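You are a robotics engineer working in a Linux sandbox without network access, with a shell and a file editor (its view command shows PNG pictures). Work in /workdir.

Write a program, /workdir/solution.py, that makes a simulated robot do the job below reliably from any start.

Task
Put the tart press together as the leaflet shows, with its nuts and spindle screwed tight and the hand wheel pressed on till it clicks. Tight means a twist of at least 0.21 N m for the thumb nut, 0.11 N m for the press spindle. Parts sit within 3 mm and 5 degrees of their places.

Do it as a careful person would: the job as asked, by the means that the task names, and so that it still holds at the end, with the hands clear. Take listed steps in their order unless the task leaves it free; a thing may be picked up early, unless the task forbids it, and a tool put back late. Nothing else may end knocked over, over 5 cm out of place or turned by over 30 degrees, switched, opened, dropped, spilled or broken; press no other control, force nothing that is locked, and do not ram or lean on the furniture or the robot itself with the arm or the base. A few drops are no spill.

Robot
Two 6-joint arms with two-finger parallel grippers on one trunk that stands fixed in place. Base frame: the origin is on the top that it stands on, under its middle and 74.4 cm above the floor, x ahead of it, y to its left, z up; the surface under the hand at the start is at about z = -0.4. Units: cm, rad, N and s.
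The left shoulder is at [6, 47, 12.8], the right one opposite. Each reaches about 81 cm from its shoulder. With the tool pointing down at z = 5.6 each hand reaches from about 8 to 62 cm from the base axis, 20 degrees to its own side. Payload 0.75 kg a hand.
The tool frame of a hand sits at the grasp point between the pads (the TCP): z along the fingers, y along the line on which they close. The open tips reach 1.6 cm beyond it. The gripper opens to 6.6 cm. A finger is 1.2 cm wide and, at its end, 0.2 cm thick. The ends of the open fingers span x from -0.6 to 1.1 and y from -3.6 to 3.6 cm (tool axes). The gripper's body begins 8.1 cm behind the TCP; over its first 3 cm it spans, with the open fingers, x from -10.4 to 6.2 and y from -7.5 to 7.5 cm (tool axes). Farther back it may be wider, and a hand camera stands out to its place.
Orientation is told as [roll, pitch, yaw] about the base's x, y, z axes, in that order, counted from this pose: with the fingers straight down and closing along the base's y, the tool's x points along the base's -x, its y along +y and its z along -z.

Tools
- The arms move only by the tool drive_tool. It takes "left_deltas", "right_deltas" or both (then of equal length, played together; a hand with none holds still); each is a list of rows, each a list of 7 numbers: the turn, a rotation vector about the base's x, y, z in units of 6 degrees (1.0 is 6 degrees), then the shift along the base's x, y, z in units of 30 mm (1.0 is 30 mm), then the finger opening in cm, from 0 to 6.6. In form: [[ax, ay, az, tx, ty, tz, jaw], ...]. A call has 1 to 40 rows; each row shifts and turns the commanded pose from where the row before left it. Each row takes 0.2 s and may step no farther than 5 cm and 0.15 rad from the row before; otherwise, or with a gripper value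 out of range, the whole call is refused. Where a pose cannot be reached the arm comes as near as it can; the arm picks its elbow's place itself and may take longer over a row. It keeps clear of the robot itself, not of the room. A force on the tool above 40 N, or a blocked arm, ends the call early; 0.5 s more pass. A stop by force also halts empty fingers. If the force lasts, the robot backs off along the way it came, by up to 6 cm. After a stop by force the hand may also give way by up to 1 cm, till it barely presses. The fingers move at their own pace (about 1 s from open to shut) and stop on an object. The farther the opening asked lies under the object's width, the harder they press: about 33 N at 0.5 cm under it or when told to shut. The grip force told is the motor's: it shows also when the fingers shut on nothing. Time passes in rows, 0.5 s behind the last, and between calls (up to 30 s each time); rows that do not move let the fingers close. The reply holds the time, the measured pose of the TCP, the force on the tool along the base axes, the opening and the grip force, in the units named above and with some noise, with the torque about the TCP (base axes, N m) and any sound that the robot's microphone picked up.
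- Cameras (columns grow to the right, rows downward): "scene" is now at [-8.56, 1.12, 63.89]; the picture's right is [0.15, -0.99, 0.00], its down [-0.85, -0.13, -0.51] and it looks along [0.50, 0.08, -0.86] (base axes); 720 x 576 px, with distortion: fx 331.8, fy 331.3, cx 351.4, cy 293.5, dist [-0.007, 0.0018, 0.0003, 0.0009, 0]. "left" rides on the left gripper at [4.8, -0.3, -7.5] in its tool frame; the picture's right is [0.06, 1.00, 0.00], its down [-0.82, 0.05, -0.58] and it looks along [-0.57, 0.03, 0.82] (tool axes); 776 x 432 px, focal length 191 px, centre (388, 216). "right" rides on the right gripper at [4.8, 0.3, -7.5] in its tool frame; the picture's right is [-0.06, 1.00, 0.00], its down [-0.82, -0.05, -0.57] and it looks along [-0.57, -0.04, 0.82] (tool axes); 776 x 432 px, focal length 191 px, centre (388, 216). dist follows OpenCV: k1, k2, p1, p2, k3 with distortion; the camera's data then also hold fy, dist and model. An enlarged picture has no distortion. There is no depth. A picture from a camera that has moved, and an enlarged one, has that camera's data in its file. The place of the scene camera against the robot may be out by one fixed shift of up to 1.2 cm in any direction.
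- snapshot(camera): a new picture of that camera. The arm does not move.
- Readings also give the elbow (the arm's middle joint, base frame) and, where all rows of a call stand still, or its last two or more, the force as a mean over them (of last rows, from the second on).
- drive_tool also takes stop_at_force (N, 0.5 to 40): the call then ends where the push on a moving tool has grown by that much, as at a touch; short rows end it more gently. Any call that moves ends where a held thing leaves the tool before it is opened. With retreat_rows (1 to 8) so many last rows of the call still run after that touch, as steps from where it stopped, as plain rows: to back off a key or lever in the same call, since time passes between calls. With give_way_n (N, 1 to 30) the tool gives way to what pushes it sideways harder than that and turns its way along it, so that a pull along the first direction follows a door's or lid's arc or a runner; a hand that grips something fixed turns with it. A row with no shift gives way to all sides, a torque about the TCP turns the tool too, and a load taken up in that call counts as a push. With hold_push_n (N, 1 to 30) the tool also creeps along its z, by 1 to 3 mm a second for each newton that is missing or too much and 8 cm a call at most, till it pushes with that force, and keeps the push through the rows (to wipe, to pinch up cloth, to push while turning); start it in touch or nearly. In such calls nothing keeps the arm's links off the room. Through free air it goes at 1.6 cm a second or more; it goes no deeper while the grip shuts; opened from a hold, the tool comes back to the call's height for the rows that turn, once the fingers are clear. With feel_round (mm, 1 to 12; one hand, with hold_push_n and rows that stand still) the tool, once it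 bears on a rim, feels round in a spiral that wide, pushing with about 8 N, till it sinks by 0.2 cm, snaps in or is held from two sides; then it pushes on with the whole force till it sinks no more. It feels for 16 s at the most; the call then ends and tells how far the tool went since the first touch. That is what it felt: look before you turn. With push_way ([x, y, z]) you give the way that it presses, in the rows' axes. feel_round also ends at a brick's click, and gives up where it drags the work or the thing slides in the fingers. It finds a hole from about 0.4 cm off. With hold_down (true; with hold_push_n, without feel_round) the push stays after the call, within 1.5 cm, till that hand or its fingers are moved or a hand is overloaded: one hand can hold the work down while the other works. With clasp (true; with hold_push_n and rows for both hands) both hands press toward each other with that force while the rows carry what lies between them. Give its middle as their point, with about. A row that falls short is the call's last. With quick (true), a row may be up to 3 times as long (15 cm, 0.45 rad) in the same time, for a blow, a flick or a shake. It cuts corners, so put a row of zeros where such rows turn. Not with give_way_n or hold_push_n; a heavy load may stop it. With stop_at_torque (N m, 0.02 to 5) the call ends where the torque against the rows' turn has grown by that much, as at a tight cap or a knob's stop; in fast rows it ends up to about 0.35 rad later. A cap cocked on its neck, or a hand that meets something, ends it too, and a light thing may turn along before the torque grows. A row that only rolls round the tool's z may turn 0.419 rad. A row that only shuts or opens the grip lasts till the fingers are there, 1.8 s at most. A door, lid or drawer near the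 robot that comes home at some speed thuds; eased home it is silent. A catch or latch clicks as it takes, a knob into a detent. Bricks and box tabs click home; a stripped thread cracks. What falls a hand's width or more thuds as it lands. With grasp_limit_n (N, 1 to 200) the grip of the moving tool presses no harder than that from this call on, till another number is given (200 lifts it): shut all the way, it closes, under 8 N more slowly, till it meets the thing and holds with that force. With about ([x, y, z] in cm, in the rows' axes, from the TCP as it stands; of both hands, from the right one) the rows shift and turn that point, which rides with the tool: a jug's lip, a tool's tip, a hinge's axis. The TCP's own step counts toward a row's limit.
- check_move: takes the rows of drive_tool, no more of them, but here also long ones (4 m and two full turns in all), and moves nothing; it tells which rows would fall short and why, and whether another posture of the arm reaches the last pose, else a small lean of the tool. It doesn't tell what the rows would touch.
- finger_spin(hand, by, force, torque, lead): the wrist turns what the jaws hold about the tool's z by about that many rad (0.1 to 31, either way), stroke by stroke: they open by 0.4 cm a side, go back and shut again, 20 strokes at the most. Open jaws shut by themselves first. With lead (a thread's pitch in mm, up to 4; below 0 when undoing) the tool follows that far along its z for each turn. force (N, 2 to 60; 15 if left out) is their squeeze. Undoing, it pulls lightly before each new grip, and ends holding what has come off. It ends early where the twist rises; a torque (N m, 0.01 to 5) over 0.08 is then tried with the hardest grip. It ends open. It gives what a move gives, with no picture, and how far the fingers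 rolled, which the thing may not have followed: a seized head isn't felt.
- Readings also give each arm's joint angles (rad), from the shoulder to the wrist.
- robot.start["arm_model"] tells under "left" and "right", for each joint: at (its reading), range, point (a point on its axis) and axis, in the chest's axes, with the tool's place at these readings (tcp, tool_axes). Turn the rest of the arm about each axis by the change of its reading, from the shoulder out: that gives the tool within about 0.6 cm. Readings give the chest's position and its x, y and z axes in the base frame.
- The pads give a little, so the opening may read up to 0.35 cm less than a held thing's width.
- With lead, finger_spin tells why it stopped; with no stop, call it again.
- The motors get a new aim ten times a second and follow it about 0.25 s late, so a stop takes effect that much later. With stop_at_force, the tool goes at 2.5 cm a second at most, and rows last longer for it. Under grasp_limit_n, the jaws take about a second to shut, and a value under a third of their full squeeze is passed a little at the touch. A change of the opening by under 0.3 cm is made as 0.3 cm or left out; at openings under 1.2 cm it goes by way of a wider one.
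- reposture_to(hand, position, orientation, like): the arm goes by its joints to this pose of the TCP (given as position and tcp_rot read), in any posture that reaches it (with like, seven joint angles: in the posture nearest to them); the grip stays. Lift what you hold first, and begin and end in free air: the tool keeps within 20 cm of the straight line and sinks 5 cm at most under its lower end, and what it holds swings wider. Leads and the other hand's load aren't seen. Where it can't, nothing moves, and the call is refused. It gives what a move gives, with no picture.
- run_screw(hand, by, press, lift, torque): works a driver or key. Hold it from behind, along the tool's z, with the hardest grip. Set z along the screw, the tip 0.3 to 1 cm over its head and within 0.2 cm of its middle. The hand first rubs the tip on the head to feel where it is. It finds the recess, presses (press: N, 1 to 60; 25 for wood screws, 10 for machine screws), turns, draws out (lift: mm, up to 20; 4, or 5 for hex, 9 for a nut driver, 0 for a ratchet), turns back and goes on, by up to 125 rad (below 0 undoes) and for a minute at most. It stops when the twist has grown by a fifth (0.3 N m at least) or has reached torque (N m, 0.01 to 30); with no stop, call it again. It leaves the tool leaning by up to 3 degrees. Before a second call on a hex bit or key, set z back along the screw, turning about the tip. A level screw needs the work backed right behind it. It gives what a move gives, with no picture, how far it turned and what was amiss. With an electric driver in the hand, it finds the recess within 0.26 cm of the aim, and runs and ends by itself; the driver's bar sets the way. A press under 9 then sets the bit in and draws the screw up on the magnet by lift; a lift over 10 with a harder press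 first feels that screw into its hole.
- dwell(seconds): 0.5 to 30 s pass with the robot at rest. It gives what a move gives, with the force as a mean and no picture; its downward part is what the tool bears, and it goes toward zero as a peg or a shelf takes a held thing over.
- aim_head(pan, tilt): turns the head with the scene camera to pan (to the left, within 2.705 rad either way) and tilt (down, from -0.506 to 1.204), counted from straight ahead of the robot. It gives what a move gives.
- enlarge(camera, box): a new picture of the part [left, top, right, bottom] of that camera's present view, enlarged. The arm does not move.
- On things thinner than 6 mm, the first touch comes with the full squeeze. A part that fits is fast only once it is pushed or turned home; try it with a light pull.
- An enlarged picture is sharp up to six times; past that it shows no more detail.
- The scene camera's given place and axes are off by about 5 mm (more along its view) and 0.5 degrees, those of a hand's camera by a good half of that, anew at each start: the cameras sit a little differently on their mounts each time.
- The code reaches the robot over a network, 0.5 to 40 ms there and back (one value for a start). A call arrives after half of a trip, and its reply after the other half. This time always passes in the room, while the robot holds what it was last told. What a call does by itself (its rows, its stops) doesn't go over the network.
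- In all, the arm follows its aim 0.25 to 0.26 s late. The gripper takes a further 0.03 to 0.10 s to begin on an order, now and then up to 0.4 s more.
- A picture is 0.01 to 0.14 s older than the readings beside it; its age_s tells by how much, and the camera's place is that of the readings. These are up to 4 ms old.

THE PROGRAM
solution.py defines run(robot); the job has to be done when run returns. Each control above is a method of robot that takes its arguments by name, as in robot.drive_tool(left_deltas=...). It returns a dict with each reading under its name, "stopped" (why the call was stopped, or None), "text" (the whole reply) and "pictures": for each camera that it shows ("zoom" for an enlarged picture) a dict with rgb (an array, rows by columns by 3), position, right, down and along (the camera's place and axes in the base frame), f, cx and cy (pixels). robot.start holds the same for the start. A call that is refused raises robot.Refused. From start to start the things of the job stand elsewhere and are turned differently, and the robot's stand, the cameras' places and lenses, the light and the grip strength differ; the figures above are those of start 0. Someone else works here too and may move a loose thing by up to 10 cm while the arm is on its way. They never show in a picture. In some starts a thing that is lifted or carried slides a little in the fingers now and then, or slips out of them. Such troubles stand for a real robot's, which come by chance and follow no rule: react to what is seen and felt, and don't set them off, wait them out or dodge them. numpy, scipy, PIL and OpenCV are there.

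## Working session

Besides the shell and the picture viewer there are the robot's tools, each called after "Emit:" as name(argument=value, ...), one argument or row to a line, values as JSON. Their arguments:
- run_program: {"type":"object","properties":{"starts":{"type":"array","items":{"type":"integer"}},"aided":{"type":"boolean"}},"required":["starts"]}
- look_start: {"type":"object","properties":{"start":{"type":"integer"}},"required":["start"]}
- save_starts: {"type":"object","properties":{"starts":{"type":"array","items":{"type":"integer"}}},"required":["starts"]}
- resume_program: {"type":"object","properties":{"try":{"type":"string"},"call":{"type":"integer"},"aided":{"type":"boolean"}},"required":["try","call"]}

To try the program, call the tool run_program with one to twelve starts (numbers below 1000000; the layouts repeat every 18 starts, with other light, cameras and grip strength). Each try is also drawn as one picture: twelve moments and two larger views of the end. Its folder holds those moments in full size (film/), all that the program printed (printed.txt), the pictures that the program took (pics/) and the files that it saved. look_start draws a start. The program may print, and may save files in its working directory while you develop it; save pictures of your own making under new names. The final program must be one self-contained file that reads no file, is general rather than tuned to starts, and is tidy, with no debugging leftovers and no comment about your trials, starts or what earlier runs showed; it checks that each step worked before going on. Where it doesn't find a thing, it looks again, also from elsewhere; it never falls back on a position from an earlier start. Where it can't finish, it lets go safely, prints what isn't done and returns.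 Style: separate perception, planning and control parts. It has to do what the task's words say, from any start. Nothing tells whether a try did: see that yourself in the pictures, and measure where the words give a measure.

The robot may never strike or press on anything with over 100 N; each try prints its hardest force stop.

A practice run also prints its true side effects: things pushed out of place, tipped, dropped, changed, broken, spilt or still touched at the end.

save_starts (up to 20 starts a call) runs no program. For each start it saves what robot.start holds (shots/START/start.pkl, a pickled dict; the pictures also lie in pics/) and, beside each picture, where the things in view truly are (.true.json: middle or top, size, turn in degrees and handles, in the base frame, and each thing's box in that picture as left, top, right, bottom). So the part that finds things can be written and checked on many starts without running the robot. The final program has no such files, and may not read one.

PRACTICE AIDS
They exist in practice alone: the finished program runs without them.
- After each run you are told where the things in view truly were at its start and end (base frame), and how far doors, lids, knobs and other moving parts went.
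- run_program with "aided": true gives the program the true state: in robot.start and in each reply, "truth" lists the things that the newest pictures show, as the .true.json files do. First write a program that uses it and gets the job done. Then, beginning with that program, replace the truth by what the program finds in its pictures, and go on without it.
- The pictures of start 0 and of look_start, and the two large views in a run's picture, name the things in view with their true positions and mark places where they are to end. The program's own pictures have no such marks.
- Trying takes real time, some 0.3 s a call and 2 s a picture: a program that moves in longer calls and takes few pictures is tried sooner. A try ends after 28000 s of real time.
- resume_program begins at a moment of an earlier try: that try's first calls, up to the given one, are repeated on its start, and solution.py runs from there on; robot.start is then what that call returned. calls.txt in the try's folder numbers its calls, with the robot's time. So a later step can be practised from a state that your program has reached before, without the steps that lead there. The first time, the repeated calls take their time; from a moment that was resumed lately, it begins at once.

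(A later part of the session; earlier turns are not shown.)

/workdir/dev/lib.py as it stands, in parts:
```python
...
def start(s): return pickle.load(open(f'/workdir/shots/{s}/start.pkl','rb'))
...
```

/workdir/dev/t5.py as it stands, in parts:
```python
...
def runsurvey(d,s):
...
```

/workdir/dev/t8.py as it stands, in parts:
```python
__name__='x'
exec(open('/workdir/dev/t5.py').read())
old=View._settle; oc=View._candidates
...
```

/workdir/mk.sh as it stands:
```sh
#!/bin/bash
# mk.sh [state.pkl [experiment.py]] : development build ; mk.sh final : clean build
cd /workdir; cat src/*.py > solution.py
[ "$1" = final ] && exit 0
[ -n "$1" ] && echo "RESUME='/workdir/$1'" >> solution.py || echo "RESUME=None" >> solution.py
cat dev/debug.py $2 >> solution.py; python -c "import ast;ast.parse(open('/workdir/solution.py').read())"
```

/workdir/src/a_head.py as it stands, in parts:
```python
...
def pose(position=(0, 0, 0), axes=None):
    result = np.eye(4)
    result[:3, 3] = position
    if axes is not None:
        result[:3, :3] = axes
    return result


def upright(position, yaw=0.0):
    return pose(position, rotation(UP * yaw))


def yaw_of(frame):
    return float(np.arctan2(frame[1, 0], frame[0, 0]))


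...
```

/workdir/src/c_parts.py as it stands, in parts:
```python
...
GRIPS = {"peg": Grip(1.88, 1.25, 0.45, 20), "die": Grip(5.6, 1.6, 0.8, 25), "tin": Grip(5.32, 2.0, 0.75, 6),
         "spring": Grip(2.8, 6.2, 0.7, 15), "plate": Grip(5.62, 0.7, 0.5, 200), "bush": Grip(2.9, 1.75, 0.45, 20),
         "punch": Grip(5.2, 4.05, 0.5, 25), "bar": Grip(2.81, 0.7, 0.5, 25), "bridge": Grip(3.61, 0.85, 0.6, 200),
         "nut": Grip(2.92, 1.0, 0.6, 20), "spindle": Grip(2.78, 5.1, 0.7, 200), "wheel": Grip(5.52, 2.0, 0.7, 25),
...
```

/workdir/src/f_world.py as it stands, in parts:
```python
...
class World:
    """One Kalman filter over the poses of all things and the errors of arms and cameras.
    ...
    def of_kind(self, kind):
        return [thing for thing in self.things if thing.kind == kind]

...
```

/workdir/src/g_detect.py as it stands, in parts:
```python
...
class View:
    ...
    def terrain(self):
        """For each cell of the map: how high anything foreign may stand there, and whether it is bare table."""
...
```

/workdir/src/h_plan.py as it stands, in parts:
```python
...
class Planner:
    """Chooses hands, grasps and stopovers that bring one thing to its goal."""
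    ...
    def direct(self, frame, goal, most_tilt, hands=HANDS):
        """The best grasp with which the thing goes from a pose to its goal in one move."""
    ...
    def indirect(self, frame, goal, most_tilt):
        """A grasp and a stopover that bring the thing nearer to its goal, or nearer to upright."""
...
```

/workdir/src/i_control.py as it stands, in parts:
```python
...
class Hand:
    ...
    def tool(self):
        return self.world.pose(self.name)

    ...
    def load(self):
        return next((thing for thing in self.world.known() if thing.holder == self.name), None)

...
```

```bash
cd /workdir; cat src/j_task.py dev/debug.py
```

```text
# ======================================================================
# Looking and moving about
# ======================================================================

class Worker:
    """Moves the hands about the table and keeps the world's estimate up to date."""

    HEAD = {"pan": 0.3, "tilt": 1.02}
    REST_BEARINGS = {"left": -2.45, "right": 2.45}
    STAGES = (("leaflet",), ("base",), ("peg", "die", "spring", "plate", "bush", "punch", "bar", "bridge", "nut", "wheel"),
              ("tin", "block"), ("spindle",))

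    def __init__(self, robot):
        self.robot, self.world = robot, World(robot.start)
        self.hands = {name: Hand(robot, self.world, name) for name in HANDS}
        self.terrain = np.zeros(MAP_SIZE), np.zeros(MAP_SIZE, bool)

    # ---- moving

    def room(self, hand, ignored=()):
        return Room(self.world, self.terrain[0], hand.name, ignored)

    def rest_angles(self, hand):
        room = self.room(hand)
        return room.solve(room.posture(self.REST_BEARINGS[hand.name], 30, 23))

    def park(self, hand):
        if np.abs(hand.angles - self.rest_angles(hand)).max() > 0.3:
            self.go(hand, self.rest_angles(hand))

    def go(self, hand, angles):
        corners = None if angles is None else self.room(hand).route(hand.angles, angles, hand.opening, hand.load)
        if corners is None:
            raise Setback(f"no free way for the {hand.name} arm")
        hand.follow(corners, 0.75 if hand.load else 1.0)

    def travel(self, hand, tool):
        for other in self.hands.values():
            if other is not hand:
                self.park(other)
        self.go(hand, self.room(hand).solve(tool, -0.04))

    def glide(self, hand, tool, free=True):
        corners = self.room(hand).line(hand.tool, tool)
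        if corners:
            hand.follow(corners, 0.3, free)

    # ---- looking

    def picture(self, hand, zoom=1.0, at=None):
        if zoom == 1:
            return Picture(hand.name, self.robot.snapshot(camera=hand.name)["pictures"][hand.name])
        whole = Picture(hand.name, self.robot.start["pictures"][hand.name])
        size = whole.size / zoom
        corner = np.clip(whole.pixels(carried(inverse(self.world.camera(whole)), at)) - size / 2, 0, whole.size - size)
        box = [int(n) for n in np.r_[corner, corner + size]]
        return Picture(hand.name, self.robot.enlarge(camera=hand.name, box=box)["pictures"]["zoom"])

    def scene_picture(self):
        whole, tiles = Picture("scene", self.robot.start["pictures"]["scene"]), []
        size = np.minimum(np.array([0.78, 0.66]) * whole.focal, whole.size * (0.343, 0.4))
        for place in itertools.product((-1.48, -0.5, 0.48), (-0.99, -0.01)):
            corner = np.clip(whole.size / 2 + size * place, 0, whole.size - size)
            box = [int(n) for n in np.r_[corner, corner + size]]
            tiles.append(self.robot.enlarge(camera="scene", box=box)["pictures"]["zoom"])
        return Picture("scene", joined(tiles))

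    def look(self, hand, focus=(), zoom=1.0, at=None):
        """Fits the things on the table, then the press, then each thing in focus.  Tells how well each was seen."""
        picture, world = self.picture(hand, zoom, at), self.world
        world.cover_robot(picture)
        others = [thing for thing in world.known() if thing not in focus and thing.holder not in HANDS]
        press = [thing for thing in others if world.base in (thing, thing.holder)]
        seen = {}
        for group in [[thing for thing in others if thing not in press], press] + [[thing] for thing in focus]:
            seen.update(world.fit(picture, group))
        return seen

    def detect(self, picture, toppled=False):
        """Looks in a picture for the things whose places aren't known."""
        def rests_of(kind):
            return SHAPES[kind].rests if toppled else SHAPES[kind].rests[:1 + (kind == "spindle")]

        self.world.cover_robot(picture)
        view = View(self.world, picture)
        for kinds in self.STAGES:
            missing = [thing for thing in self.world.things if thing.kind in kinds and not thing.known]
            found = view.find(missing, rests_of) if missing else {}
            for thing, find in found.items():
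                lying = 0.05 * (find.pose[2, 2] < 0.9)
                frame = find.pose if lying else upright(find.pose[:3, 3], yaw_of(find.pose))
                self.world.put(thing, None, frame, (10, 10, lying, lying, lying, 0.3 * (lying or not thing.shape.round)))
            self.world.fit(picture, list(found), search=False, most=len(found))
        return view

    def survey(self, toppled=False):
        for hand in self.hands.values():
            self.park(hand)
        self.terrain = self.detect(self.scene_picture(), toppled).terrain()

    def calibrate(self, hand):
        """Learns the arm's errors from a few different views of the table."""
        places = [self.world.pose(thing)[:3, 3] for thing in self.world.known()]
        way = np.median(places, 0) - hand.arm.shoulder
        for i, (bearing, *posture) in enumerate(((0, 30, 26, 0, 0), (0.25, 42, 24, 0.9, 0.1), (-0.25, 42, 24, -0.9, 0.3),
                                                 (0, 28, 22, 0, -0.25), (0.1, 47, 23, 0.3, 0.15))):
            with contextlib.suppress(Setback):
                self.travel(hand, self.room(hand).posture(np.arctan2(way[1], way[0]) + bearing, *posture))
                picture = self.picture(hand)
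                if i == 0:
                    self.world.fit_fingers(picture)
                self.world.cover_robot(picture)
                self.world.fit(picture, self.world.known(), most=14)

    def search(self, toppled=False):
        """Looks for missing things from the hands, where the head cannot see."""
        for name, bearing, reach in (("left", 1.0, 18), ("left", 0.2, 45), ("left", 1.6, 20), ("left", 0.2, 20),
                                     ("left", -0.6, 45), ("left", -1.2, 25), ("right", 0.2, 20), ("right", 0.8, 45),
                                     ("right", 1.4, 25)):
            if all(thing.known for thing in self.world.things):
                return
            hand = self.hands[name]
            with contextlib.suppress(Setback):
                self.travel(hand, self.room(hand).posture(bearing, reach, 22))
                self.look(hand)
                self.detect(self.picture(hand), toppled)

    def get_ready(self):
        for hand in self.hands.values():
            room = self.room(hand)
            hand.follow([room.solve(room.posture(hand.angles[0], 28, 29)), self.rest_angles(hand)])
        self.robot.aim_head(**self.HEAD)
        self.survey()
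        for hand in reversed(self.hands.values()):
            self.calibrate(hand)
        self.search()


# ======================================================================
# Handling parts
# ======================================================================

# A step of the leaflet: the places along the base, the height of the part's foot there, the height at which it first
# meets what guides it, and the gap from which it has to slide home by itself because the hand can go no lower.
Step = collections.namedtuple("Step", "kind places foot entry gap")
STEPS = (Step("peg", SEATS, 1.87, 2.8, 0.25), Step("die", SEATS, 2.8, 3.62, 0), Step("tin", SEATS, 4.02, 5.41, 0.3),
         Step("spring", PILLARS, 2.12, STUD_TOP, 1.0), Step("plate", (0,), 9.05, STUD_TOP, 0),
         Step("bush", PILLARS, 9.05, STUD_TOP, 0), Step("punch", SEATS, 6.73, 10.25, 0), Step("bar", (0,), 11.25, 12.23, 0),
         Step("bridge", (0,), SHOULDER_TOP, STUD_TOP, 0))


class Fitter(Worker):
    """Takes parts and puts them in their places."""

    MOST_TILT = 0.45
    HOVER = 0.3

    def take(self, thing, choice):
        hand, world = self.hands[choice.hand], self.world
        width, wide = openings(thing.kind)
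        relative = inverse(world.pose(thing)) @ choice.tool
        hand.jaw = wide
        self.travel(hand, raised(choice.tool, PICK_RISE))
        world.loosen(thing, (0.15, 0.15, 0, 0, 0, 0.02 * (not thing.shape.round)))
        if self.look(hand, [thing], 1.6, carried(world.pose(thing), thing.shape.middle)).get(thing, 0) < World.SEEN:
            thing.known = False
            raise Setback(f"the {thing.kind} isn't where it was")
        tool = world.pose(thing) @ relative
        self.glide(hand, raised(tool, 1.0))
        self.glide(hand, tool)
        hand.settle(tool, UP, np.array([0.06, 0.06, 0.08, 0.02, 0.02, 0.02]), 3)
        hand.set_jaw(0.0, GRIPS[thing.kind].force)
        if not width - 0.6 < hand.opening < width + 0.25:
            self.let_go(hand, wide)
            raise Setback(f"the fingers missed the {thing.kind}")
        held = inverse(hand.tool) @ world.pose(thing)
        held[1, 3] -= carried(held, UP * GRIPS[thing.kind].height)[1]
        world.put(thing, hand.name, hand.tool @ held, (0.08, 0.04, 0.05, 0.02, 0.02, 0.02))
        self.glide(hand, raised(hand.tool, PICK_RISE))
        return hand

    def let_go(self, hand, opening, rise=PICK_RISE):
        hand.set_jaw(opening)
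        self.glide(hand, raised(hand.tool, rise))

    def tool_for(self, hand, frame):
        """The pose of the tool that puts what it holds at a pose, with the least turn."""
        thing = hand.load
        now = self.world.pose(thing)
        if thing.shape.round:
            frame = pose(frame[:3, 3], turn_between(now[:3, 2], frame[:3, 2]) @ now[:3, :3])
        elif frame[:3, 0] @ now[:3, 0] < 0:
            frame = frame @ upright((0, 0, 0), np.pi)
        return frame @ inverse(thing.local)

    def line_up(self, hand, place, height):
        """Brings the held thing to a height over its place, and looks till it is truly there."""
        thing = hand.load
        tolerance = np.array([0.035, 0.035, 0.12, 0.012, 0.012, 0.2 if thing.shape.round else 0.004])
        self.world.loosen(thing, (0.1, 0.02, 0.1, 0.01, 0.04, 0.01))
        self.look(hand, [thing])
        self.glide(hand, raised(self.tool_for(hand, place()), height))
        for _ in range(4):
            zoom = 2.0 if thing.shape.round else 1.2
            self.look(hand, [thing], zoom, self.world.pose(thing)[:3, 3])
            tool = raised(self.tool_for(hand, place()), height)
            close = np.abs(hand.miss(tool, thing.local[:3, 3]) / tolerance).max() < 2.5
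            if hand.settle(tool, thing.local[:3, 3], tolerance) and close:
                break

    def lower(self, hand, frame, gap, firmest):
        """Lowers the held thing toward a pose, aiming at most so far past what stops it.  Tells the height left."""
        tool, past, stride = self.tool_for(hand, frame), 0.0, 0.6
        height = hand.tool[2, 3] - tool[2, 3]
        while height > gap + 0.1 and past <= firmest:
            self.glide(hand, raised(tool, max(height - stride, gap) - past), False)
            before, height = height, hand.tool[2, 3] - tool[2, 3]
            past, stride = (past + 0.3, 0.3) if before - height < 0.1 else (0.0, min(2 * (before - height), 1.5))
        if gap == 0 and height <= 0.1:
            self.glide(hand, raised(tool, -0.35), False)
        return hand.tool[2, 3] - tool[2, 3]

    def put_down(self, hand, place, goal, entry, holder):
        thing, world = hand.load, self.world
        choice = Planner(world, self.terrain, thing).placing(hand.name, thing.local, goal._replace(gap=max(goal.gap, 0.2)))
        if choice is NO_CHOICE or choice.cost == np.inf:
            raise Setback(f"the {thing.kind} can't be put down as it is held")
        self.travel(hand, raised(choice.tool, goal.rise - max(goal.gap, 0.2)))
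        self.line_up(hand, place, entry + self.HOVER)
        left = self.lower(hand, place(), goal.gap, 1.0)
        frame = raised(world.pose(thing), -goal.gap)
        world.put(thing, holder, frame, (0.1, 0.1, 0.15, 0.03, 0.03, 0.02))
        world.loosen(world.base, (0.08, 0.08, 0, 0, 0, 0.008))
        self.let_go(hand, openings(thing.kind)[1], max(goal.rise - GRIPS[thing.kind].height, PICK_RISE))
        self.look(hand, [thing], 1.6, carried(frame, thing.shape.middle))
        return left

    def fit(self, thing, step, x):
        world = self.world

        def place():
            return world.pose(world.base) @ pose((x, 0, step.foot))

        for _ in range(3):
            goal = Goal(place(), step.entry - step.foot + 1.5, step.gap)
            planner = Planner(world, self.terrain, thing)
            choice = planner.direct(world.pose(thing), goal, self.MOST_TILT)
            if choice.cost < np.inf:
                return self.put_down(self.take(thing, choice), place, goal, step.entry - step.foot, world.base)
            choice, stop = planner.indirect(world.pose(thing), goal, self.MOST_TILT)
            if stop is None:
                raise Setback(f"no way to bring the {thing.kind} to its place")
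            self.put_down(self.take(thing, choice), lambda: stop.pose, stop, 0.2, None)

    def assemble(self):
        for step in STEPS:
            for x, thing in zip(step.places, self.world.of_kind(step.kind)):
                if thing.holder is None:
                    self.fit(thing, step, x)


def run(robot):
    fitter = Fitter(robot)
    fitter.get_ready()
    fitter.assemble()


# ---- development hooks
import pickle, time, traceback, os, sys
np.set_printoptions(suppress=True, linewidth=200, precision=2)
DBG = dict(n=0, t0=time.time(), t=0, pic=0)
def log(*a):
    with open('log.txt', 'a') as f: print(f"{DBG['n']}|{DBG['t']:.0f}", *a, file=f)
class Spy:
    def __init__(s, r): s.r = r; s.start = r.start; s.Refused = r.Refused
    def __getattr__(s, name):
        def f(**k):
            DBG['n'] += 1; r = getattr(s.r, name)(**k); DBG['t'] = r.get('time_s', DBG['t'])
            if r.get('stopped') or name in ('finger_spin',) or 'sound' in r['text'] or 'hear' in r['text'] or 'hold_push_n' in k:
                log('  !', name, {a: b for a, b in k.items() if 'deltas' not in a}, r.get('stopped'), {a: b for a, b in r.items() if not a.startswith(('left_', 'right_', 'chest', 'head', 'time', 'text', 'pictures', 'truth', 'stopped'))}, r['text'].split('time_s')[0][:400])
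            if 'truth' in r: DBG['truth'] = r['truth']
            return r
        return f
def draw(w, pic, met):
    im = pic.rgb.copy(); back = inverse(w.camera(pic))
    cv2.drawContours(im, cv2.findContours(pic.covered, cv2.RETR_LIST, cv2.CHAIN_APPROX_SIMPLE)[0], -1, (0, 160, 255), 1)
    for t in w.known():
        e = w.shown_edges(pic, t.shape, w.pose(t), t)[0]
        if not len(e): continue
        px = pic.pixels(carried(back @ w.pose(t), e[:, :3]))
        for p, k in zip(px, e[:, 9]): cv2.circle(im, tuple(np.rint(p * 8).astype(int)), 5, (255, 0, 255) if k == 1 else (0, 255, 255), -1, cv2.LINE_AA, 3)
        if t in met:
            for c, k in (((0, 0, 0), 3), ((255, 255, 255), 1)): cv2.putText(im, f'{t.kind} {met[t]:.2f}', (int(px[:, 0].min()), max(12, int(px[:, 1].min()) - 3)), 0, .42, c, k)
    os.makedirs('ov', exist_ok=True); cv2.imwrite(f"ov/{DBG['n']:04d}.jpg", im[..., ::-1])
def wrap(cls, name, before=None, after=None):
    old = getattr(cls, name)
    def new(self, *a, **k):
        c = before(self, *a, **k) if before else None
        r = old(self, *a, **k)
        if after: after(self, r, c, *a, **k)
        return r
    setattr(cls, name, new)
U = np.array([10, 10, 10, 57.3, 57.3, 57.3])
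def f1(v): return '[' + ' '.join(f'{x:.1f}' for x in v) + ']'
def told(T): return f1(np.r_[T[:3, 3] * 10, np.degrees(np.arcsin(T[:2, 2])), np.degrees(yaw_of(T))])
wrap(Worker, 'picture', after=lambda s, r, c, *a, **k: DBG.update(last=r))
def after_look(s, r, c, hand, focus=(), *a, **k):
    draw(s.world, DBG['last'], r); w = s.world
    log('  look', 'tool', f1(twist_between(c[0], hand.tool) * U), f"base {r.get(w.base, 0):.2f}", f1((twist_between(c[1], w.pose(w.base)) * U)[[0, 1, 5]]), *[f"{t.kind} {r.get(t, 0):.2f} {f1(twist_between(p, t.local) * U)}" for t, p in zip(focus, c[2])])
wrap(Worker, 'look', lambda s, hand, focus=(), *a, **k: (hand.tool, s.world.pose(s.world.base), [t.local for t in focus]), after_look)
def after_detect(s, r, c, pic, *a, **k):
    draw(s.world, pic, {}); log('detect', pic.camera, 'missing', [t.kind for t in s.world.things if not t.known], 'new', *[f'{t.kind}{f1(s.world.pose(t)[:2, 3])}' for t in s.world.known() if t not in c])
wrap(Worker, 'detect', lambda s, *a, **k: s.world.known(), after_detect)
wrap(Worker, 'calibrate', after=lambda s, r, c, h: log('calibrated', h.name, np.degrees(s.world.mean[s.world.slots['offsets', h.name]]), s.world.mean[s.world.slots['mount', h.name]] * U, s.world.doubt(h.name) * U))
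wrap(Hand, 'settle', lambda s, g, p, *a: (DBG['n'], s.miss(g, p)), lambda s, r, c, g, p, *a: log('  settle', DBG['n'] - c[0], f1(c[1] * U), '>', f1(s.miss(g, p) * U)))
wrap(Fitter, 'take', lambda s, t, c, *a: log('take', t.kind, c.hand, f'cost {c.cost:.1f}', told(c.tool)), lambda s, r, c, t, *a: log('  took', f'{r.opening:.2f}', r.reply[r.name + '_grip_force']))
wrap(Fitter, 'lower', lambda s, *a: DBG['n'], lambda s, r, c, h, f, *a: log('  lowered', DBG['n'] - c, f'left {r:.2f}', f1(h.miss(s.tool_for(h, f), h.load.local[:3, 3]) * U), h.reply[h.name + '_ft_force']))
wrap(Fitter, 'put_down', lambda s, h, *a: h.load, lambda s, r, c, *a: log('  put', c.kind, c.holder and 'on ' + getattr(c.holder, 'kind', 'hand'), told(c.local)))
_si = Setback.__init__
def _sinit(s, *a): _si(s, *a); log('  SETBACK', *a)
Setback.__init__ = _sinit
def save(s, *a, **k):
    w = s.world; ix = lambda h: w.things.index(h) if isinstance(h, Thing) else h
    os.makedirs('st', exist_ok=True); log('STEP', *[getattr(x, 'kind', x) for x in a])
    pickle.dump(dict(n=DBG['n'], start=s.robot.start if not os.path.exists('st/first.pkl') else None, mean=w.mean, cov=w.covariance, angles=w.angles, openings=w.openings, things=[(ix(t.holder), t.local, t.known) for t in w.things], terrain=s.terrain, hands={n: (h.aim, h.jaw) for n, h in s.hands.items()}, done=getattr(s, 'done', None)), open(f"st/{DBG['n']}.pkl", 'wb'))
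    if not os.path.exists('st/first.pkl'): os.link(f"st/{DBG['n']}.pkl", 'st/first.pkl')
def restore(robot, path):
    d = pickle.load(open(path, 'rb')); robot.start = pickle.load(open(os.path.dirname(path) + '/first.pkl', 'rb'))['start']; s = Fitter(robot); w = s.world
    w.mean, w.covariance, w.angles, w.openings, s.terrain, DBG['n'] = d['mean'], d['cov'], d['angles'], d['openings'], d['terrain'], d['n']
    if d['done'] is not None: s.done = d['done']
    for t, (h, t.local, t.known) in zip(w.things, d['things']): t.holder = w.things[h] if isinstance(h, int) else h
    for n, h in s.hands.items(): h.aim, h.jaw = d['hands'][n]
    return s
wrap(Fitter, 'fit', save)
_run = run
def run(robot):
    try:
        if RESUME: (globals().get('experiment') or Fitter.assemble)(restore(Spy(robot), RESUME))
        else: _run(Spy(robot))
    except Exception: log(traceback.format_exc()[-900:]); print('EXC')
    log('END real', round(time.time() - DBG['t0']), 'cpu', round(time.process_time()))
```

```bash
cd /workdir; cat src/g_detect.py; cat dev/t5.py; cat /tmp/bash_jobs.1000/92583929ff0b/stdout /tmp/a.txt
```

```text
# ======================================================================
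# Perception: finding things and free room on the table
# ======================================================================

MAP_LOW, MAP_SIZE = np.array([-40.0, -90.0]), (135, 200)
MAP_CELLS = np.stack([*np.mgrid[:MAP_SIZE[0], :MAP_SIZE[1]], np.zeros(MAP_SIZE)], -1) + np.r_[MAP_LOW, 0]
FINE_SHIFTS = np.mgrid[-4:5, -4:5, :1].reshape(3, -1).T * 0.17


def map_index(points):
    cells = np.clip(np.rint(points[..., :2] - MAP_LOW).astype(int), 0, np.array(MAP_SIZE) - 1)
    return cells[..., 0], cells[..., 1]


def morphed(mask, operation, radius):
    return cv2.morphologyEx(mask.astype(np.uint8), operation, disc(radius)) > 0


def within(points, low, high):
    return ((points[..., :len(low)] >= low) & (points[..., :len(low)] <= high)).all(-1)


@functools.lru_cache(maxsize=None)
def sketch(shape, direction):
    """A few of the edges that a shape shows from afar."""
    eye = 50 * unit(np.array(direction) + 0.01)
    edges = shape.edges(eye, 0.35 + 0.08 * shape.bound)
    return edges[~shape.hides(edges[:, :3] + 0.05 * edges[:, 6:9], eye)]


class Find:
    def __init__(self, kind, frame, score):
        self.kind, self.pose, self.score = kind, frame, score
        self.skin = carried(frame, SHAPES[kind].skin)

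    def overlaps(self, skin):
        near = cKDTree(skin).query(self.skin, distance_upper_bound=0.6)[0] < 0.6
        return near.sum() > 0.25 * min(len(skin), len(self.skin))


class View:
    """A picture in which things are looked for on the table: first by colour, then by their edges."""

    GOOD_SCORE = 0.6

    def __init__(self, world, picture):
        self.world, self.picture = world, picture
        self.layers = functools.lru_cache(picture.edge_layers)
        self._refresh()
        logs = np.log(cv2.GaussianBlur(picture.rgb, (0, 0), 1.2).astype(np.float32) + 10)
        red, green, blue = cv2.split(logs - self._table_tone(logs))
        light, warm, tint = (red + green + blue) / 3, red - blue, np.abs(red + blue - 2 * green)
        shade = np.clip(-light, 0, 1)
        contrast = cv2.morphologyEx(light, cv2.MORPH_GRADIENT, disc(3))
        plain = (warm > -1.1) & (tint < 0.45) & (light > -1.3)
        pale = plain & ((warm < -0.07) | (light > 0.15))
        self.masks = {
            "green": (red - green < -0.3) & (green - blue > -0.45) & (green > -1.3),
            "blue": (green - blue < -0.35) & (warm < -0.75) & (blue > -0.6),
            "yellow": (green - blue > 0.4) & (red - green < 0.7) & (red > -1.2),
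            "red": red - green > 0.55,
            "dark": np.maximum(red, green) < -0.5,
            "brown": (warm > -0.1) & (light < -0.15) | (warm > 0.12),
            "pale": pale,
            "metal": pale | plain & (contrast > 0.2) & (warm < 0.25),
            "printed": morphed(contrast > 0.3, cv2.MORPH_DILATE, 8),
            "table": (light > -0.75) & (light < 0.25) & (warm > -0.15) & (warm < 0.13 + 1.1 * shade)
            & (tint < 0.09 + 0.3 * shade) & (contrast < 0.25),
            "foreign": (contrast > 0.3) | (tint > 0.4) | (light < -0.9)}

    def _refresh(self):
        """Takes up what the world has learnt about the camera and the things in view."""
        self.back = inverse(self.world.camera(self.picture))
        self.projection = np.r_[np.c_[self.picture.focal * np.eye(2), self.picture.centre], [UP]] @ self.back[:3]
        self.free = np.pad((~self.taken(0.3) & (self.picture.covered == 0))[2:-2, 2:-2], 2)

    def _flat_cells(self, points):
        if not points.size:
            return np.zeros(points.shape[:-1], int)
        pixels = cv2.perspectiveTransform(points.reshape(-1, 1, 3).astype(np.float32), self.projection)
        column, row = (np.clip(pixels[..., i] + 0.5, 0, self.picture.size[i] - 1).astype(np.int32) for i in (0, 1))
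        return (row * int(self.picture.size[0]) + column).reshape(points.shape[:-1])

    def cells(self, points):
        seen = carried(self.back, points)
        row, column, shown = self.picture.cells(self.picture.pixels(seen))
        return row, column, shown & (seen[..., 2] > 2.5)

    def _table_tone(self, logs):
        """The colour of the bare table at each pixel, followed outward from the middle of the work place."""
        row, column, shown = self.cells(MAP_CELLS)
        colours = cv2.blur(logs, (5, 5))[row, column]
        inner = shown & within(MAP_CELLS, (0, -30), (50, 55))
        if inner.sum() < 50:
            return np.median(logs, (0, 1))
        tone = np.broadcast_to(np.median(colours[inner], 0), colours.shape)
        for _ in range(12):
            off = colours - tone
            light = off.mean(2, keepdims=True)
            weights = inner * np.exp(-(light[..., 0] / 0.25) ** 2 - (((off - light) / 0.06) ** 2).sum(2))
            sums = cv2.GaussianBlur(np.dstack([colours * weights[..., None], weights]), (0, 0), 4)
            tone = (sums[..., :3] + 1e-4 * tone) / (sums[..., 3:] + 1e-4)
            inner = shown & morphed(morphed(weights > 0.3, cv2.MORPH_OPEN, 1), cv2.MORPH_DILATE, 6)
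        ground = np.array([[0, 1, MAP_LOW[0]], [1, 0, MAP_LOW[1]], [0, 0, 0], [0, 0, 1]])
        return cv2.warpPerspective(tone.astype(np.float32), self.projection @ ground,
                                   tuple(map(int, self.picture.size)), borderMode=cv2.BORDER_REPLICATE)

    def taken(self, margin):
        """The pixels that show known things."""
        mask = np.zeros(self.picture.rgb.shape[:2], np.uint8)
        for thing in self.world.known():
            frame = self.back @ self.world.pose(thing)
            for solid in thing.shape.solids:
                points = carried(frame, solid.skin(2.0))
                points = points[points[:, 2] > 2.5]
                if len(points):
                    hull = cv2.convexHull(self.picture.pixels(points).astype(np.int32))
                    cv2.fillConvexPoly(mask, hull, 1)
                    cv2.polylines(mask, [hull], True, 1, 1 + int(2 * margin * self.picture.focal / points[:, 2].mean()))
        return mask > 0

    def find(self, things, rests_of, low=(-12, -60), high=(80, 95)):
        """The poses of as many of the things as are found between two corners, in the rests that rests_of gives."""
        self._refresh()
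        finds = [find for kind in dict.fromkeys(thing.kind for thing in things) for rest in rests_of(kind)
                 for find in self._candidates(kind, rest, low, high) if find.score > self.GOOD_SCORE]
        skins, found = [carried(self.world.pose(thing), thing.shape.skin) for thing in self.world.known()], {}
        for find in sorted(finds, key=lambda find: -find.score):
            waiting = [thing for thing in things if thing.kind == find.kind and thing not in found]
            if waiting and not any(find.overlaps(skin) for skin in skins):
                found[waiting[0]] = find
                skins.append(find.skin)
        return found

    def _share(self, points, mask):
        cells = self._flat_cells(points)
        shown = self.free.take(cells)
        return (mask.take(cells) & shown).sum(-1) / np.maximum(shown.sum(-1), 0.3 * points.shape[-2])

    def _candidates(self, kind, rest, low, high):
        shape, mask = SHAPES[kind], self.masks[COLOURS[kind]]
        step, yaws, tipped = 0.5 + 0.01 * shape.bound, np.zeros(1), abs(rest[2, 2]) < 0.99
        if kind == "leaflet":
            yaws, low, high = np.arange(-0.3, 0.31, 0.03), (35, -20), (75, 60)
        elif tipped or not shape.round:
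            yaws = np.arange(0, np.pi * (1 + tipped), 0.7 / shape.bound)
        probes = carried(rest, shape.skin[np.random.default_rng(0).permutation(len(shape.skin))[:24]])
        middle = carried(rest, shape.middle)
        inside, outside = probes - 0.25 * unit(probes - middle), probes + 3.5 * unit((probes - middle) * (1, 3, 0))
        row, column, shown = self.cells(MAP_CELLS + middle)
        coloured = morphed(mask & self.free, cv2.MORPH_OPEN, 3)[row, column] & shown
        places = np.mgrid[low[0]:high[0]:step, low[1]:high[1]:step, :1].reshape(3, -1).T
        places = places[morphed(coloured, cv2.MORPH_DILATE, 1 + int(shape.bound / 2))[map_index(places)]]
        tries = []
        for yaw in yaws:
            turn = about_z(yaw).T
            kept = places[self._share(places[:, None] + inside[:6] @ turn, mask) > 0.3]
            shares = (self._share(kept[:, None] + inside @ turn, mask)
                      - 0.6 * self._share(kept[:, None] + outside @ turn, mask) * (kind != "leaflet"))
            kept, shares = kept[shares > 0.33], shares[shares > 0.33]
            patches = np.floor(kept[:, :2] / 30) @ (1, 100)
            for patch in np.unique(patches):
                chosen = np.flatnonzero(patches == patch)
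                chosen = chosen[np.argsort(-shares[chosen])[:800]]
                group, centre = kept[chosen], kept[chosen].mean(0)
                scores = (self._edge_scores(shape, upright(centre, yaw) @ rest, group - centre, [0], 5)[0]
                          + 0.4 * shares[chosen])
                for _ in range(4):
                    best = np.argmax(scores)
                    tries.append((scores[best], upright(group[best], yaw) @ rest))
                    scores = scores - 9 * (np.linalg.norm(group - group[best], axis=1) < 2)
        turns, finer = np.array([0, -0.25, 0.25, -0.5, 0.5])[:1 + 4 * (len(yaws) > 1)] / shape.bound, []
        for _, frame in sorted(tries, key=lambda entry: -entry[0])[:10 + len(yaws)]:
            scores = self._edge_scores(shape, frame, FINE_SHIFTS, turns, 2)
            turn, shift = np.unravel_index(np.argmax(scores), scores.shape)
            finer.append((scores.max(), pose(frame[:3, 3] + FINE_SHIFTS[shift], about_z(turns[turn]) @ frame[:3, :3])))
        for _, frame in sorted(finer, key=lambda entry: -entry[0])[:7]:
            frame, score = self._settle(shape, frame)
            colour, table = (self._share(carried(frame @ inverse(rest), points), self.masks[name])
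                             for points, name in ((inside, COLOURS[kind]), (outside, "table")))
            yield Find(kind, frame, score - 0.6 * max(0.65 - colour, 0) - 0.2 * max(0.5 - table, 0))

    def _edge_scores(self, shape, frame, shifts, turns, slack):
        """For each turn and shift of a pose: how many of the shape's edges have their like nearby."""
        edges = sketch(shape, tuple(np.rint(4 * unit(inverse(self.back @ frame)[:3, 3]))))
        layer = layer_of(Outline(self.picture, self.back @ frame, edges).normals)
        points = np.array([edges[:, :3] @ (about_z(turn) @ frame[:3, :3]).T for turn in turns]) + frame[:3, 3]
        cells = self._flat_cells(points.astype(np.float32)[:, None] + shifts.astype(np.float32)[:, None])
        values = np.where(self.free.take(cells), self.layers(slack).take(cells + layer * self.free.size), 90)
        return values @ edges[:, 9] / edges[:, 9].sum() / 255

    def _settle(self, shape, frame):
        """Slides a shape on the table till its edges fit.  Gives its pose and how well they do."""
        height, score = frame[2, 3], 0.0
        for doubts in ((2.0, 1.6, 1.2), (0.9, 0.6, 0.4, 0.2)):
            edges, share = self.world.shown_edges(self.picture, shape, frame, most=200)
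            if edges[:, 9].sum() < 8:
                return frame, 0.0
            outline = Outline(self.picture, self.back @ frame, edges)
            outline.probe(self.picture, 2 * doubts[0] + 2)
            ways = np.diag([0, 0, 0, 0, 0, 0, 0.6])
            ways[:6, :6] = np.kron(np.eye(2), frame[:3, :3].T) * (1, 1, 0.04 * shape.bound, 0.01, 0.01, 0.2)
            change = np.zeros(7)
            for doubt in doubts:
                stiffness, force, _ = outline.pull(ways @ change, doubt)
                change += np.linalg.solve(ways.T @ stiffness @ ways + np.eye(7), ways.T @ force - change)
            change = ways @ change
            frame = nudged(frame, change[:6])
            row, column, _ = self.picture.cells(outline.pixels + outline.flow @ change[:6])
            aligned = np.average(self.layers(1)[layer_of(outline.normals), row, column], weights=outline.weights) / 255
            score = (outline.clearness(change) + aligned) / 2 - 0.4 * max(0.6 - share, 0)
        ray = frame[:3, 3] - inverse(self.back)[:3, 3]
        return shifted(frame, ray * (height - frame[2, 3]) / ray[2]), score + 0.008 * min(shape.bound, 15)

    def terrain(self):
        """For each cell of the map: how high anything foreign may stand there, and whether it is bare table."""
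        self._refresh()
        row, column, shown = self.cells(MAP_CELLS)
        taken = self.taken(1.0)[row, column]
        bare = morphed(self.masks["table"], cv2.MORPH_ERODE, 2)[row, column] & shown & ~taken
        labels = cv2.connectedComponents(morphed(bare, cv2.MORPH_OPEN, 1).astype(np.uint8), connectivity=4)[1]
        table = (labels > 0) & np.isin(labels, labels[within(MAP_CELLS, (5, -30), (45, 55))])
        places = np.concatenate([MAP_CELLS[table]] + [carried(self.world.pose(thing), thing.shape.skin) + 4
                                                     for thing in self.world.known()])
        axes = self.world.pose(self.world.of_kind("leaflet")[0])[:3, :2]
        outside = (MAP_CELLS @ axes - (places @ axes).max(0)).max(2)
        own = np.any([within(MAP_CELLS, arm.shoulder[:2] - 14, arm.shoulder[:2] + 14)
                      for arm in self.world.arms.values()], 0)
        open_ground = shown & ~taken & ~own & (MAP_CELLS[..., 0] > 8) & (outside < -5)
        foreign = morphed(self.masks["foreign"], cv2.MORPH_DILATE, 4)[row, column] & open_ground
        rising = morphed(morphed(foreign, cv2.MORPH_CLOSE, 3) & open_ground & ~table, cv2.MORPH_OPEN, 1)
        heights, eye = 100.0 * (outside > 3), inverse(self.back)[:3, 3]
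        for height in range(1, 28):
            heights[rising] = height
            rising &= ~table[map_index(eye + (MAP_CELLS - eye) * eye[2] / (eye[2] - height))]
        inside = cv2.fillConvexPoly(np.zeros(MAP_SIZE, np.uint8), cv2.convexHull(np.argwhere(table)[:, ::-1].copy()), 1)
        return heights, (inside > 0) & (heights == 0) & (table | taken)


exec(open('/workdir/dev/lib.py').read())
ims=[];tims=[]
def runsurvey(d,s):
    w=World(start(s%18)); r=pickle.load(open(f'{d}/log.pkl','rb')); setstate(w,r)
    pic=Picture('scene',joined([load(f) for f in sorted(glob.glob(f'{d}/pics/*zoom.png'))]))
    t0=time.time(); w.cover_robot(pic); out=[]; sc={}
    v=View(w,pic)
    for kinds in (['leaflet'],['base'],['peg','die','spring','bush','bar','bridge','nut','wheel','plate','punch'],['tin','block'],['spindle']):
        new=[]
        for t,f in v.find([t for t in w.things if t.kind in kinds],lambda k:SHAPES[k].rests[:1] if k!='spindle' else SHAPES[k].rests[1:2]).items():
            w.put(t,None,f.pose,(10,10,0,0,0,.3)); sc[t]=f.score; new.append(t)
        w.fit(pic,new,False,20)
    t1=time.time()-t0
    if len(sys.argv)>2:
        View.GOOD_SCORE=.4
        for t,f in v.find([w.of_kind(k)[0] for k in COUNTS if k not in('leaflet','base')],lambda k:SHAPES[k].rests[:1] if k!='spindle' else SHAPES[k].rests[1:2]).items(): out.append(f'+{f.kind}{f.score:.2f}@{f.pose[0,3]:.0f},{f.pose[1,3]:.0f}')
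        View.GOOD_SCORE=.6
    bad=[kind_of(t['name']) for t in r['truth'] if not any(a.known and flat_distance(w.pose(a)[:3,3],t['centre'])<3.5 for a in w.of_kind(kind_of(t['name'])))]
    print(s,f'{t1:.1f}s','missing',[t.kind for t in w.things if not t.known],'wrong',bad,'low',[f'{t.kind}{v:.2f}' for t,v in sc.items() if v<.72],*out)
    return w,pic,v,sc
if __name__=='__main__':
  for d in sorted(glob.glob(sys.argv[1])):
    s=int(d.split('start')[-1]); w,pic,v,sc=runsurvey(d,s)
    H,bare=v.terrain(); row,col,sh=v.cells(MAP_CELLS); im=pic.rgb[row,col]*sh[...,None]
    im[bare]=im[bare]//2+(0,90,0); im[H>0]=im[H>0]//2+(100,0,0); im[H>50]=im[H>50]//2+(0,0,120)
    im=cv2.resize(im[::-1,::-1].copy(),None,fx=2,fy=2,interpolation=0)
    for t in w.known():
        for p in carried(w.pose(t),t.shape.skin[::6]): cv2.circle(im,(int(2*(MAP_SIZE[1]-.5-p[1]+MAP_LOW[1])),int(2*(MAP_SIZE[0]-.5-p[0]+MAP_LOW[0]))),0,(255,255,0))
    tims.append(im); Image.fromarray(draw(w,pic,met=sc)).save(f'/tmp/det{s}.png')
  mont(tims,'/tmp/m%d.png'%(1+('[' in sys.argv[1])),4,labels=sorted(glob.glob(sys.argv[1])))
```

View /workdir/start0/pics/000_scene.png

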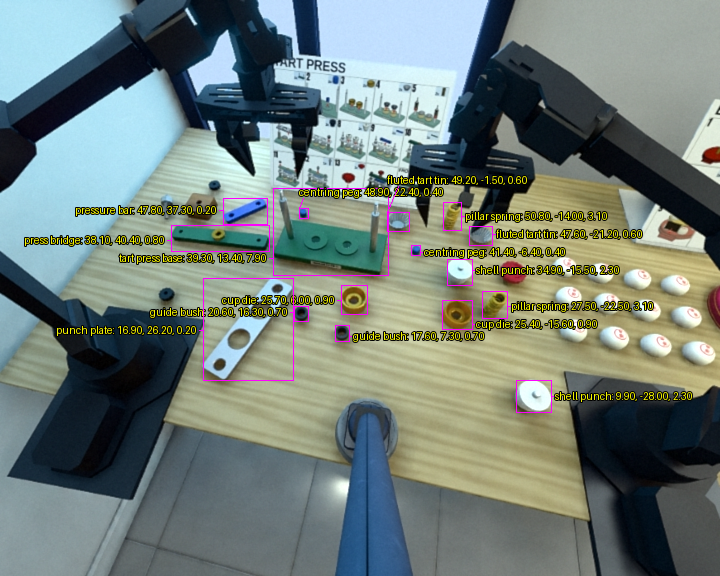

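```bash
cd /workdir; cat > dev/p1.py <<'E'
__name__='x'
exec(open('/workdir/dev/t5.py').read())
def surveyed(d):
    s=int(d.split('start')[-1]); f=f'/tmp/sv{s}.pkl'
    if not os.path.exists(f):
        w,pic,v,sc=runsurvey(d,s); ter=v.terrain()
        pickle.dump((w.mean,w.covariance,w.angles,[(t.local,t.known) for t in w.things],ter),open(f,'wb'))
    w=World(start(s%18)); w.mean,w.covariance,w.angles,ts,ter=pickle.load(open(f,'rb'))
    for t,(t.local,t.known) in zip(w.things,ts): pass
    return s,w,ter
if len(sys.argv)>1:
  for d in sorted(glob.glob(sys.argv[1])):
    s,w,ter=surveyed(d); t0=time.time(); print(s,end=' ')
    for st in STEPS:
        for x,t in zip(st.places,w.of_kind(st.kind)):
            goal=Goal(w.pose(w.base)@pose((x,0,st.foot)),st.entry-st.foot+1.5,st.gap)
            if t.known:
                t.local=upright(t.local[:3,3],yaw_of(t.local)); t1=time.time()
                p=Planner(w,ter,t); c=p.direct(w.pose(t),goal,.45)
                if c.cost<np.inf: print(f'{st.kind}:{c.hand[0]}{np.degrees(np.arccos(min(1,-c.tool[2,2]))):.0f}/{c.cost:.1f}',end=' ',flush=True)
                elif os.environ.get('VIA'):
                    c,stop=p.indirect(w.pose(t),goal,.45)
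                    print(f'{st.kind}:VIA({c.hand[0]}{np.degrees(np.arccos(min(1,-c.tool[2,2]))):.0f} {stop.pose[0,3]:.0f},{stop.pose[1,3]:.0f} {time.time()-t1:.0f}s)' if stop else f'{st.kind}:NONE{w.pose(t)[:2,3].round()}',end=' ',flush=True)
                else: print(f'{st.kind}:NO{w.pose(t)[:2,3].round()}',end=' ',flush=True)
            w.put(t,w.base,goal.pose,np.zeros(6))
    print(f'{time.time()-t0:.0f}s')
E
timeout 200 python dev/p1.py runs/008_start1 & timeout 200 python dev/p1.py runs/008_start2 > /tmp/a.txt; wait; cat /tmp/a.txt
```

```text
1 17.4s missing [] wrong [] low ['leaflet0.67', 'punch0.70', 'spindle0.68']
1 peg:r0/1.5 peg:l0/1.1 die:r0/1.1 die:l0/0.9 tin:r0/1.3 tin:r24/2.5 spring:r12/2.0 spring:NO[ 35. -41.] plate:l0/1.7 bush:r0/1.6 bush:l0/1.6 punch:NO[ 55. -30.] punch:NO[ 41. -17.] bar:l0/1.3 bridge:l12/1.7 5s
2 17.8s missing [] wrong [] low ['punch0.72', 'punch0.70', 'spindle0.64']
2 peg:l0/1.2 peg:l0/1.1 die:l0/1.0 die:NO[ 25. -19.] tin:l12/1.9 tin:NO[ 19. -32.] spring:l24/2.7 spring:NO[ 49. -27.] plate:l0/1.0 bush:l0/1.4 bush:l0/1.3 punch:NO[38.  6.] punch:NO[ 38. -31.] bar:l0/0.9 bridge:l0/0.9 8s
```

```bash
cd /workdir; sed -i 's/"bush": Grip(2.9, 1.75, 0.45, 20)/"bush": Grip(2.9, 1.8, 0.4, 20)/; s/"punch": Grip(5.2, 4.05, 0.5, 25)/"punch": Grip(5.2, 4.12, 0.4, 25)/' src/c_parts.py; VIA=1 timeout 280 python dev/p1.py 'runs/008_start1*' & VIA=1 timeout 280 python dev/p1.py 'runs/008_start[2-9]' > /tmp/a.txt; wait; cat /tmp/a.txt
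```

```text
1 peg:r0/1.5 peg:l0/1.1 die:r0/1.1 die:l0/0.9 tin:r0/1.3 tin:r24/2.5 spring:r12/2.0 spring:VIA(r0 18,1 3s) plate:l0/1.7 bush:r0/1.5 bush:l0/1.5 punch:r12/1.8 punch:r24/2.7 bar:l0/1.3 bridge:l12/1.7 9s
12 9.7s missing [] wrong [] low ['leaflet0.71']
12 peg:VIA(l18 -1,11 2s) peg:l0/1.1 die:l24/2.4 die:l12/1.7 tin:VIA(r0 17,-3 3s) tin:l24/2.9 spring:r24/2.6 spring:VIA(r0 16,-1 3s) plate:l0/1.0 bush:r12/2.4 bush:l0/1.2 punch:r24/2.6 punch:VIA(r0 15,0 5s) bar:l0/1.1 bridge:l0/1.0 21s
13 9.8s missing [] wrong [] low ['spindle0.70']
13 peg:l0/1.1 peg:l0/1.2 die:l0/1.6 die:l0/0.9 tin:l0/1.0 tin:l0/1.1 spring:l12/2.0 spring:VIA(r0 13,0 3s) plate:l0/0.9 bush:l24/2.8 bush:l0/1.2 punch:l24/3.8 punch:l0/1.0 bar:l0/1.1 bridge:l0/0.9 7s
16 9.1s missing [] wrong [] low ['leaflet0.71', 'spindle0.67']
16 peg:l0/1.2 peg:l0/1.1 die:VIA(r0 14,-2 3s) die:VIA(r27 14,-2 1s) tin:l24/3.0 tin:VIA(r9 14,-2 2s) spring:r24/2.6 spring:l24/3.1 plate:l0/1.0 bush:r12/2.7 bush:l0/1.3 punch:r24/2.7 punch:VIA(r0 14,0 4s) bar:l0/1.0 bridge:l0/1.0 17s
2 peg:l0/1.2 peg:l0/1.1 die:l0/1.0 die:VIA(r0 23,-1 4s) tin:l12/1.9 tin:VIA(r0 23,-1 2s) spring:l24/2.7 spring:VIA(r0 21,-2 2s) plate:l0/1.0 bush:l0/1.3 bush:l0/1.2 punch:l0/1.0 punch:VIA(r0 22,3 2s) bar:l0/0.9 bridge:l0/0.9 15s
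4 8.2s missing ['plate'] wrong ['plate'] low []
4 peg:l0/1.2 peg:l0/1.1 die:l12/2.0 die:l0/1.0 tin:VIA(r9 14,0 2s) tin:l0/1.0 spring:l0/1.2 spring:l0/1.2 bush:l0/1.2 bush:l0/1.2 punch:VIA(l45 14,1 1s) punch:l12/2.0 bar:l0/0.9 bridge:l0/0.9 9s
5 13.5s missing [] wrong [] low []
5 peg:l0/1.3 peg:l0/1.1 die:l0/1.1 die:r24/2.4 tin:r0/1.7 tin:r24/2.6 spring:r12/1.9 spring:VIA(r0 13,0 3s) plate:l0/1.1 bush:r0/1.7 bush:l0/1.6 punch:l12/1.8 punch:l24/2.8 bar:l0/1.0 bridge:l0/1.1 9s
6 10.7s missing [] wrong [] low []
6 peg:l0/1.3 peg:l12/2.3 die:l0/1.1 die:VIA(r0 11,-4 4s) tin:l12/2.2 tin:VIA(r9 12,-7 2s) spring:r24/2.6 spring:VIA(r0 10,-2 3s) plate:l0/1.1 bush:r24/3.0 bush:l0/1.2 punch:r24/2.7 punch:VIA(r0 14,0 2s) bar:l0/1.3 bridge:l0/1.0 18s
7 13.7s missing [] wrong [] low []
7 peg:VIA(r0 12,0 3s) peg:l0/1.1 die:VIA(r0 14,2 3s) die:VIA(r0 14,2 3s) tin:l0/1.3 tin:VIA(r0 14,1 2s) spring:r24/2.7 spring:VIA(r0 13,0 2s) plate:l0/1.1 bush:r12/2.7 bush:VIA(r0 13,0 2s) punch:r24/2.9 punch:VIA(r18 14,1 1s) bar:l0/1.0 bridge:l0/1.0 19s
9 9.9s missing [] wrong [] low []
9 peg:r0/1.4 peg:VIA(r9 10,0 2s) die:r0/1.2 die:l12/1.9 tin:r0/1.4 tin:r24/2.5 spring:r12/1.9 spring:VIA(r0 12,0 2s) plate:l12/1.8 bush:l24/3.1 bush:l24/2.8 punch:r12/1.8 punch:r24/2.9 bar:l12/2.2 bridge:l12/1.7 10s
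```

```bash
cd /workdir; ./mk.sh
```

```text
(no output)
```

Emit:
run_program(
  starts=[0,13],
  aided=true,
)

```text
start 0: the program ran to its end; ended at 231 s after 172 calls; force stops 1, the hardest at 40 N; side effects: tp die0 is still touched; picture: runs/009_start0/film.png
truly, at the start (base frame, cm): tart press base middle [39.3, 13.4, 7.9], turned -93.0 degrees; centring peg middle [48.9, 22.4, 0.4], turned 146.0 degrees; cup die middle [25.4, -15.6, 0.9], turned 173.0 degrees; fluted tart tin middle [47.6, -21.2, 0.6], turned -179.0 degrees; pillar spring middle [50.8, -14.0, 3.1], turned 16.0 degrees; guide bush middle [20.6, 16.3, 0.7], turned 64.0 degrees; shell punch middle [34.9, -15.5, 2.3], turned -53.0 degrees; centring peg middle [41.4, -6.4, 0.4], turned -138.0 degrees; cup die middle [25.7, 6.0, 0.9], turned 112.0 degrees; fluted tart tin middle [49.2, -1.5, 0.6], turned 118.0 degrees; pillar spring middle [27.5, -22.5, 3.1], turned 85.0 degrees; guide bush middle [17.6, 7.3, 0.7], turned 20.0 degrees; shell punch middle [9.9, -28.0, 2.3], turned 97.0 degrees; punch plate middle [16.9, 26.2, 0.2], turned 160.0 degrees; pressure bar middle [47.8, 37.3, 0.2], turned 132.0 degrees; press bridge middle [38.1, 40.4, 0.8], turned -89.0 degrees
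truly, at the end (base frame, cm): tart press base middle [39.3, 13.4, 7.9], turned -93.0 degrees; centring peg middle [39.5, 17.0, 2.6], turned 127.0 degrees; cup die middle [24.7, -13.3, 2.2], turned 173.0 degrees; fluted tart tin middle [47.6, -21.2, 0.6], turned -179.0 degrees; pillar spring middle [50.8, -14.0, 3.1], turned 16.0 degrees; guide bush middle [20.6, 16.3, 0.7], turned 64.0 degrees; shell punch middle [34.9, -15.5, 2.3], turned -53.0 degrees; centring peg middle [39.1, 9.6, 2.6], turned -60.0 degrees; cup die middle [25.7, 6.0, 0.9], turned 112.0 degrees; fluted tart tin middle [49.2, -1.5, 0.6], turned 118.0 degrees; pillar spring middle [27.5, -22.5, 3.1], turned 85.0 degrees; guide bush middle [17.6, 7.3, 0.7], turned 20.0 degrees; shell punch middle [9.9, -28.0, 2.3], turned 97.0 degrees; punch plate middle [16.9, 26.2, 0.2], turned 160.0 degrees; pressure bar middle [47.8, 37.3, 0.2], turned 132.0 degrees; press bridge middle [38.1, 40.4, 0.8], turned -89.0 degrees
EXC

start 13: the program ran to its end; ended at 109 s after 72 calls; force stops 0; side effects: none; picture: runs/009_start13/film.png
truly, at the start (base frame, cm): tart press base middle [39.1, 21.2, 7.7], turned -94.0 degrees; centring peg middle [48.0, 15.1, 0.2], turned -74.0 degrees; cup die middle [7.9, -10.3, 0.6], turned 159.0 degrees; fluted tart tin middle [33.1, 1.9, 0.4], turned -88.0 degrees; pillar spring middle [24.9, -16.4, 2.8], turned -90.0 degrees; guide bush middle [37.3, -8.3, 0.4], turned 158.0 degrees; shell punch middle [51.1, 25.4, 2.1], turned -167.0 degrees; centring peg middle [28.1, 11.7, 0.2], turned -112.0 degrees; cup die middle [17.3, 11.3, 0.6], turned -1.0 degrees; fluted tart tin middle [23.6, 18.8, 0.4], turned 72.0 degrees; pillar spring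 middle [29.5, -6.9, 2.8], turned -23.0 degrees; guide bush middle [29.5, 30.0, 0.4], turned -147.0 degrees; shell punch middle [46.7, -5.0, 2.1], turned -15.0 degrees; punch plate middle [21.2, 62.0, -0.1], turned -12.0 degrees; pressure bar middle [61.1, 54.7, -0.1], turned -95.0 degrees; press bridge middle [39.2, 51.5, 0.5], turned -94.0 degrees
truly, at the end (base frame, cm): tart press base middle [39.1, 21.2, 7.7], turned -94.0 degrees; centring peg middle [48.7, 8.2, 0.2], turned -73.0 degrees; cup die middle [7.9, -10.3, 0.6], turned 159.0 degrees; fluted tart tin middle [33.1, 1.9, 0.4], turned -88.0 degrees; pillar spring middle [24.9, -16.4, 2.8], turned -90.0 degrees; guide bush middle [37.3, -8.3, 0.4], turned 158.0 degrees; shell punch middle [51.1, 25.4, 2.1], turned -167.0 degrees; centring peg middle [38.9, 17.5, 2.4], turned -2.0 degrees; cup die middle [17.3, 11.3, 0.6], turned -1.0 degrees; fluted tart tin middle [23.6, 18.8, 0.4], turned 72.0 degrees; pillar spring middle [29.5, -6.9, 2.8], turned -23.0 degrees; guide bush middle [29.5, 30.0, 0.4], turned -147.0 degrees; shell punch middle [46.7, -5.0, 2.1], turned -15.0 degrees; punch plate middle [21.2, 62.0, -0.1], turned -12.0 degrees; pressure bar middle [61.1, 54.7, -0.1], turned -95.0 degrees; press bridge middle [39.2, 51.5, 0.5], turned -94.0 degrees
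EXC
```

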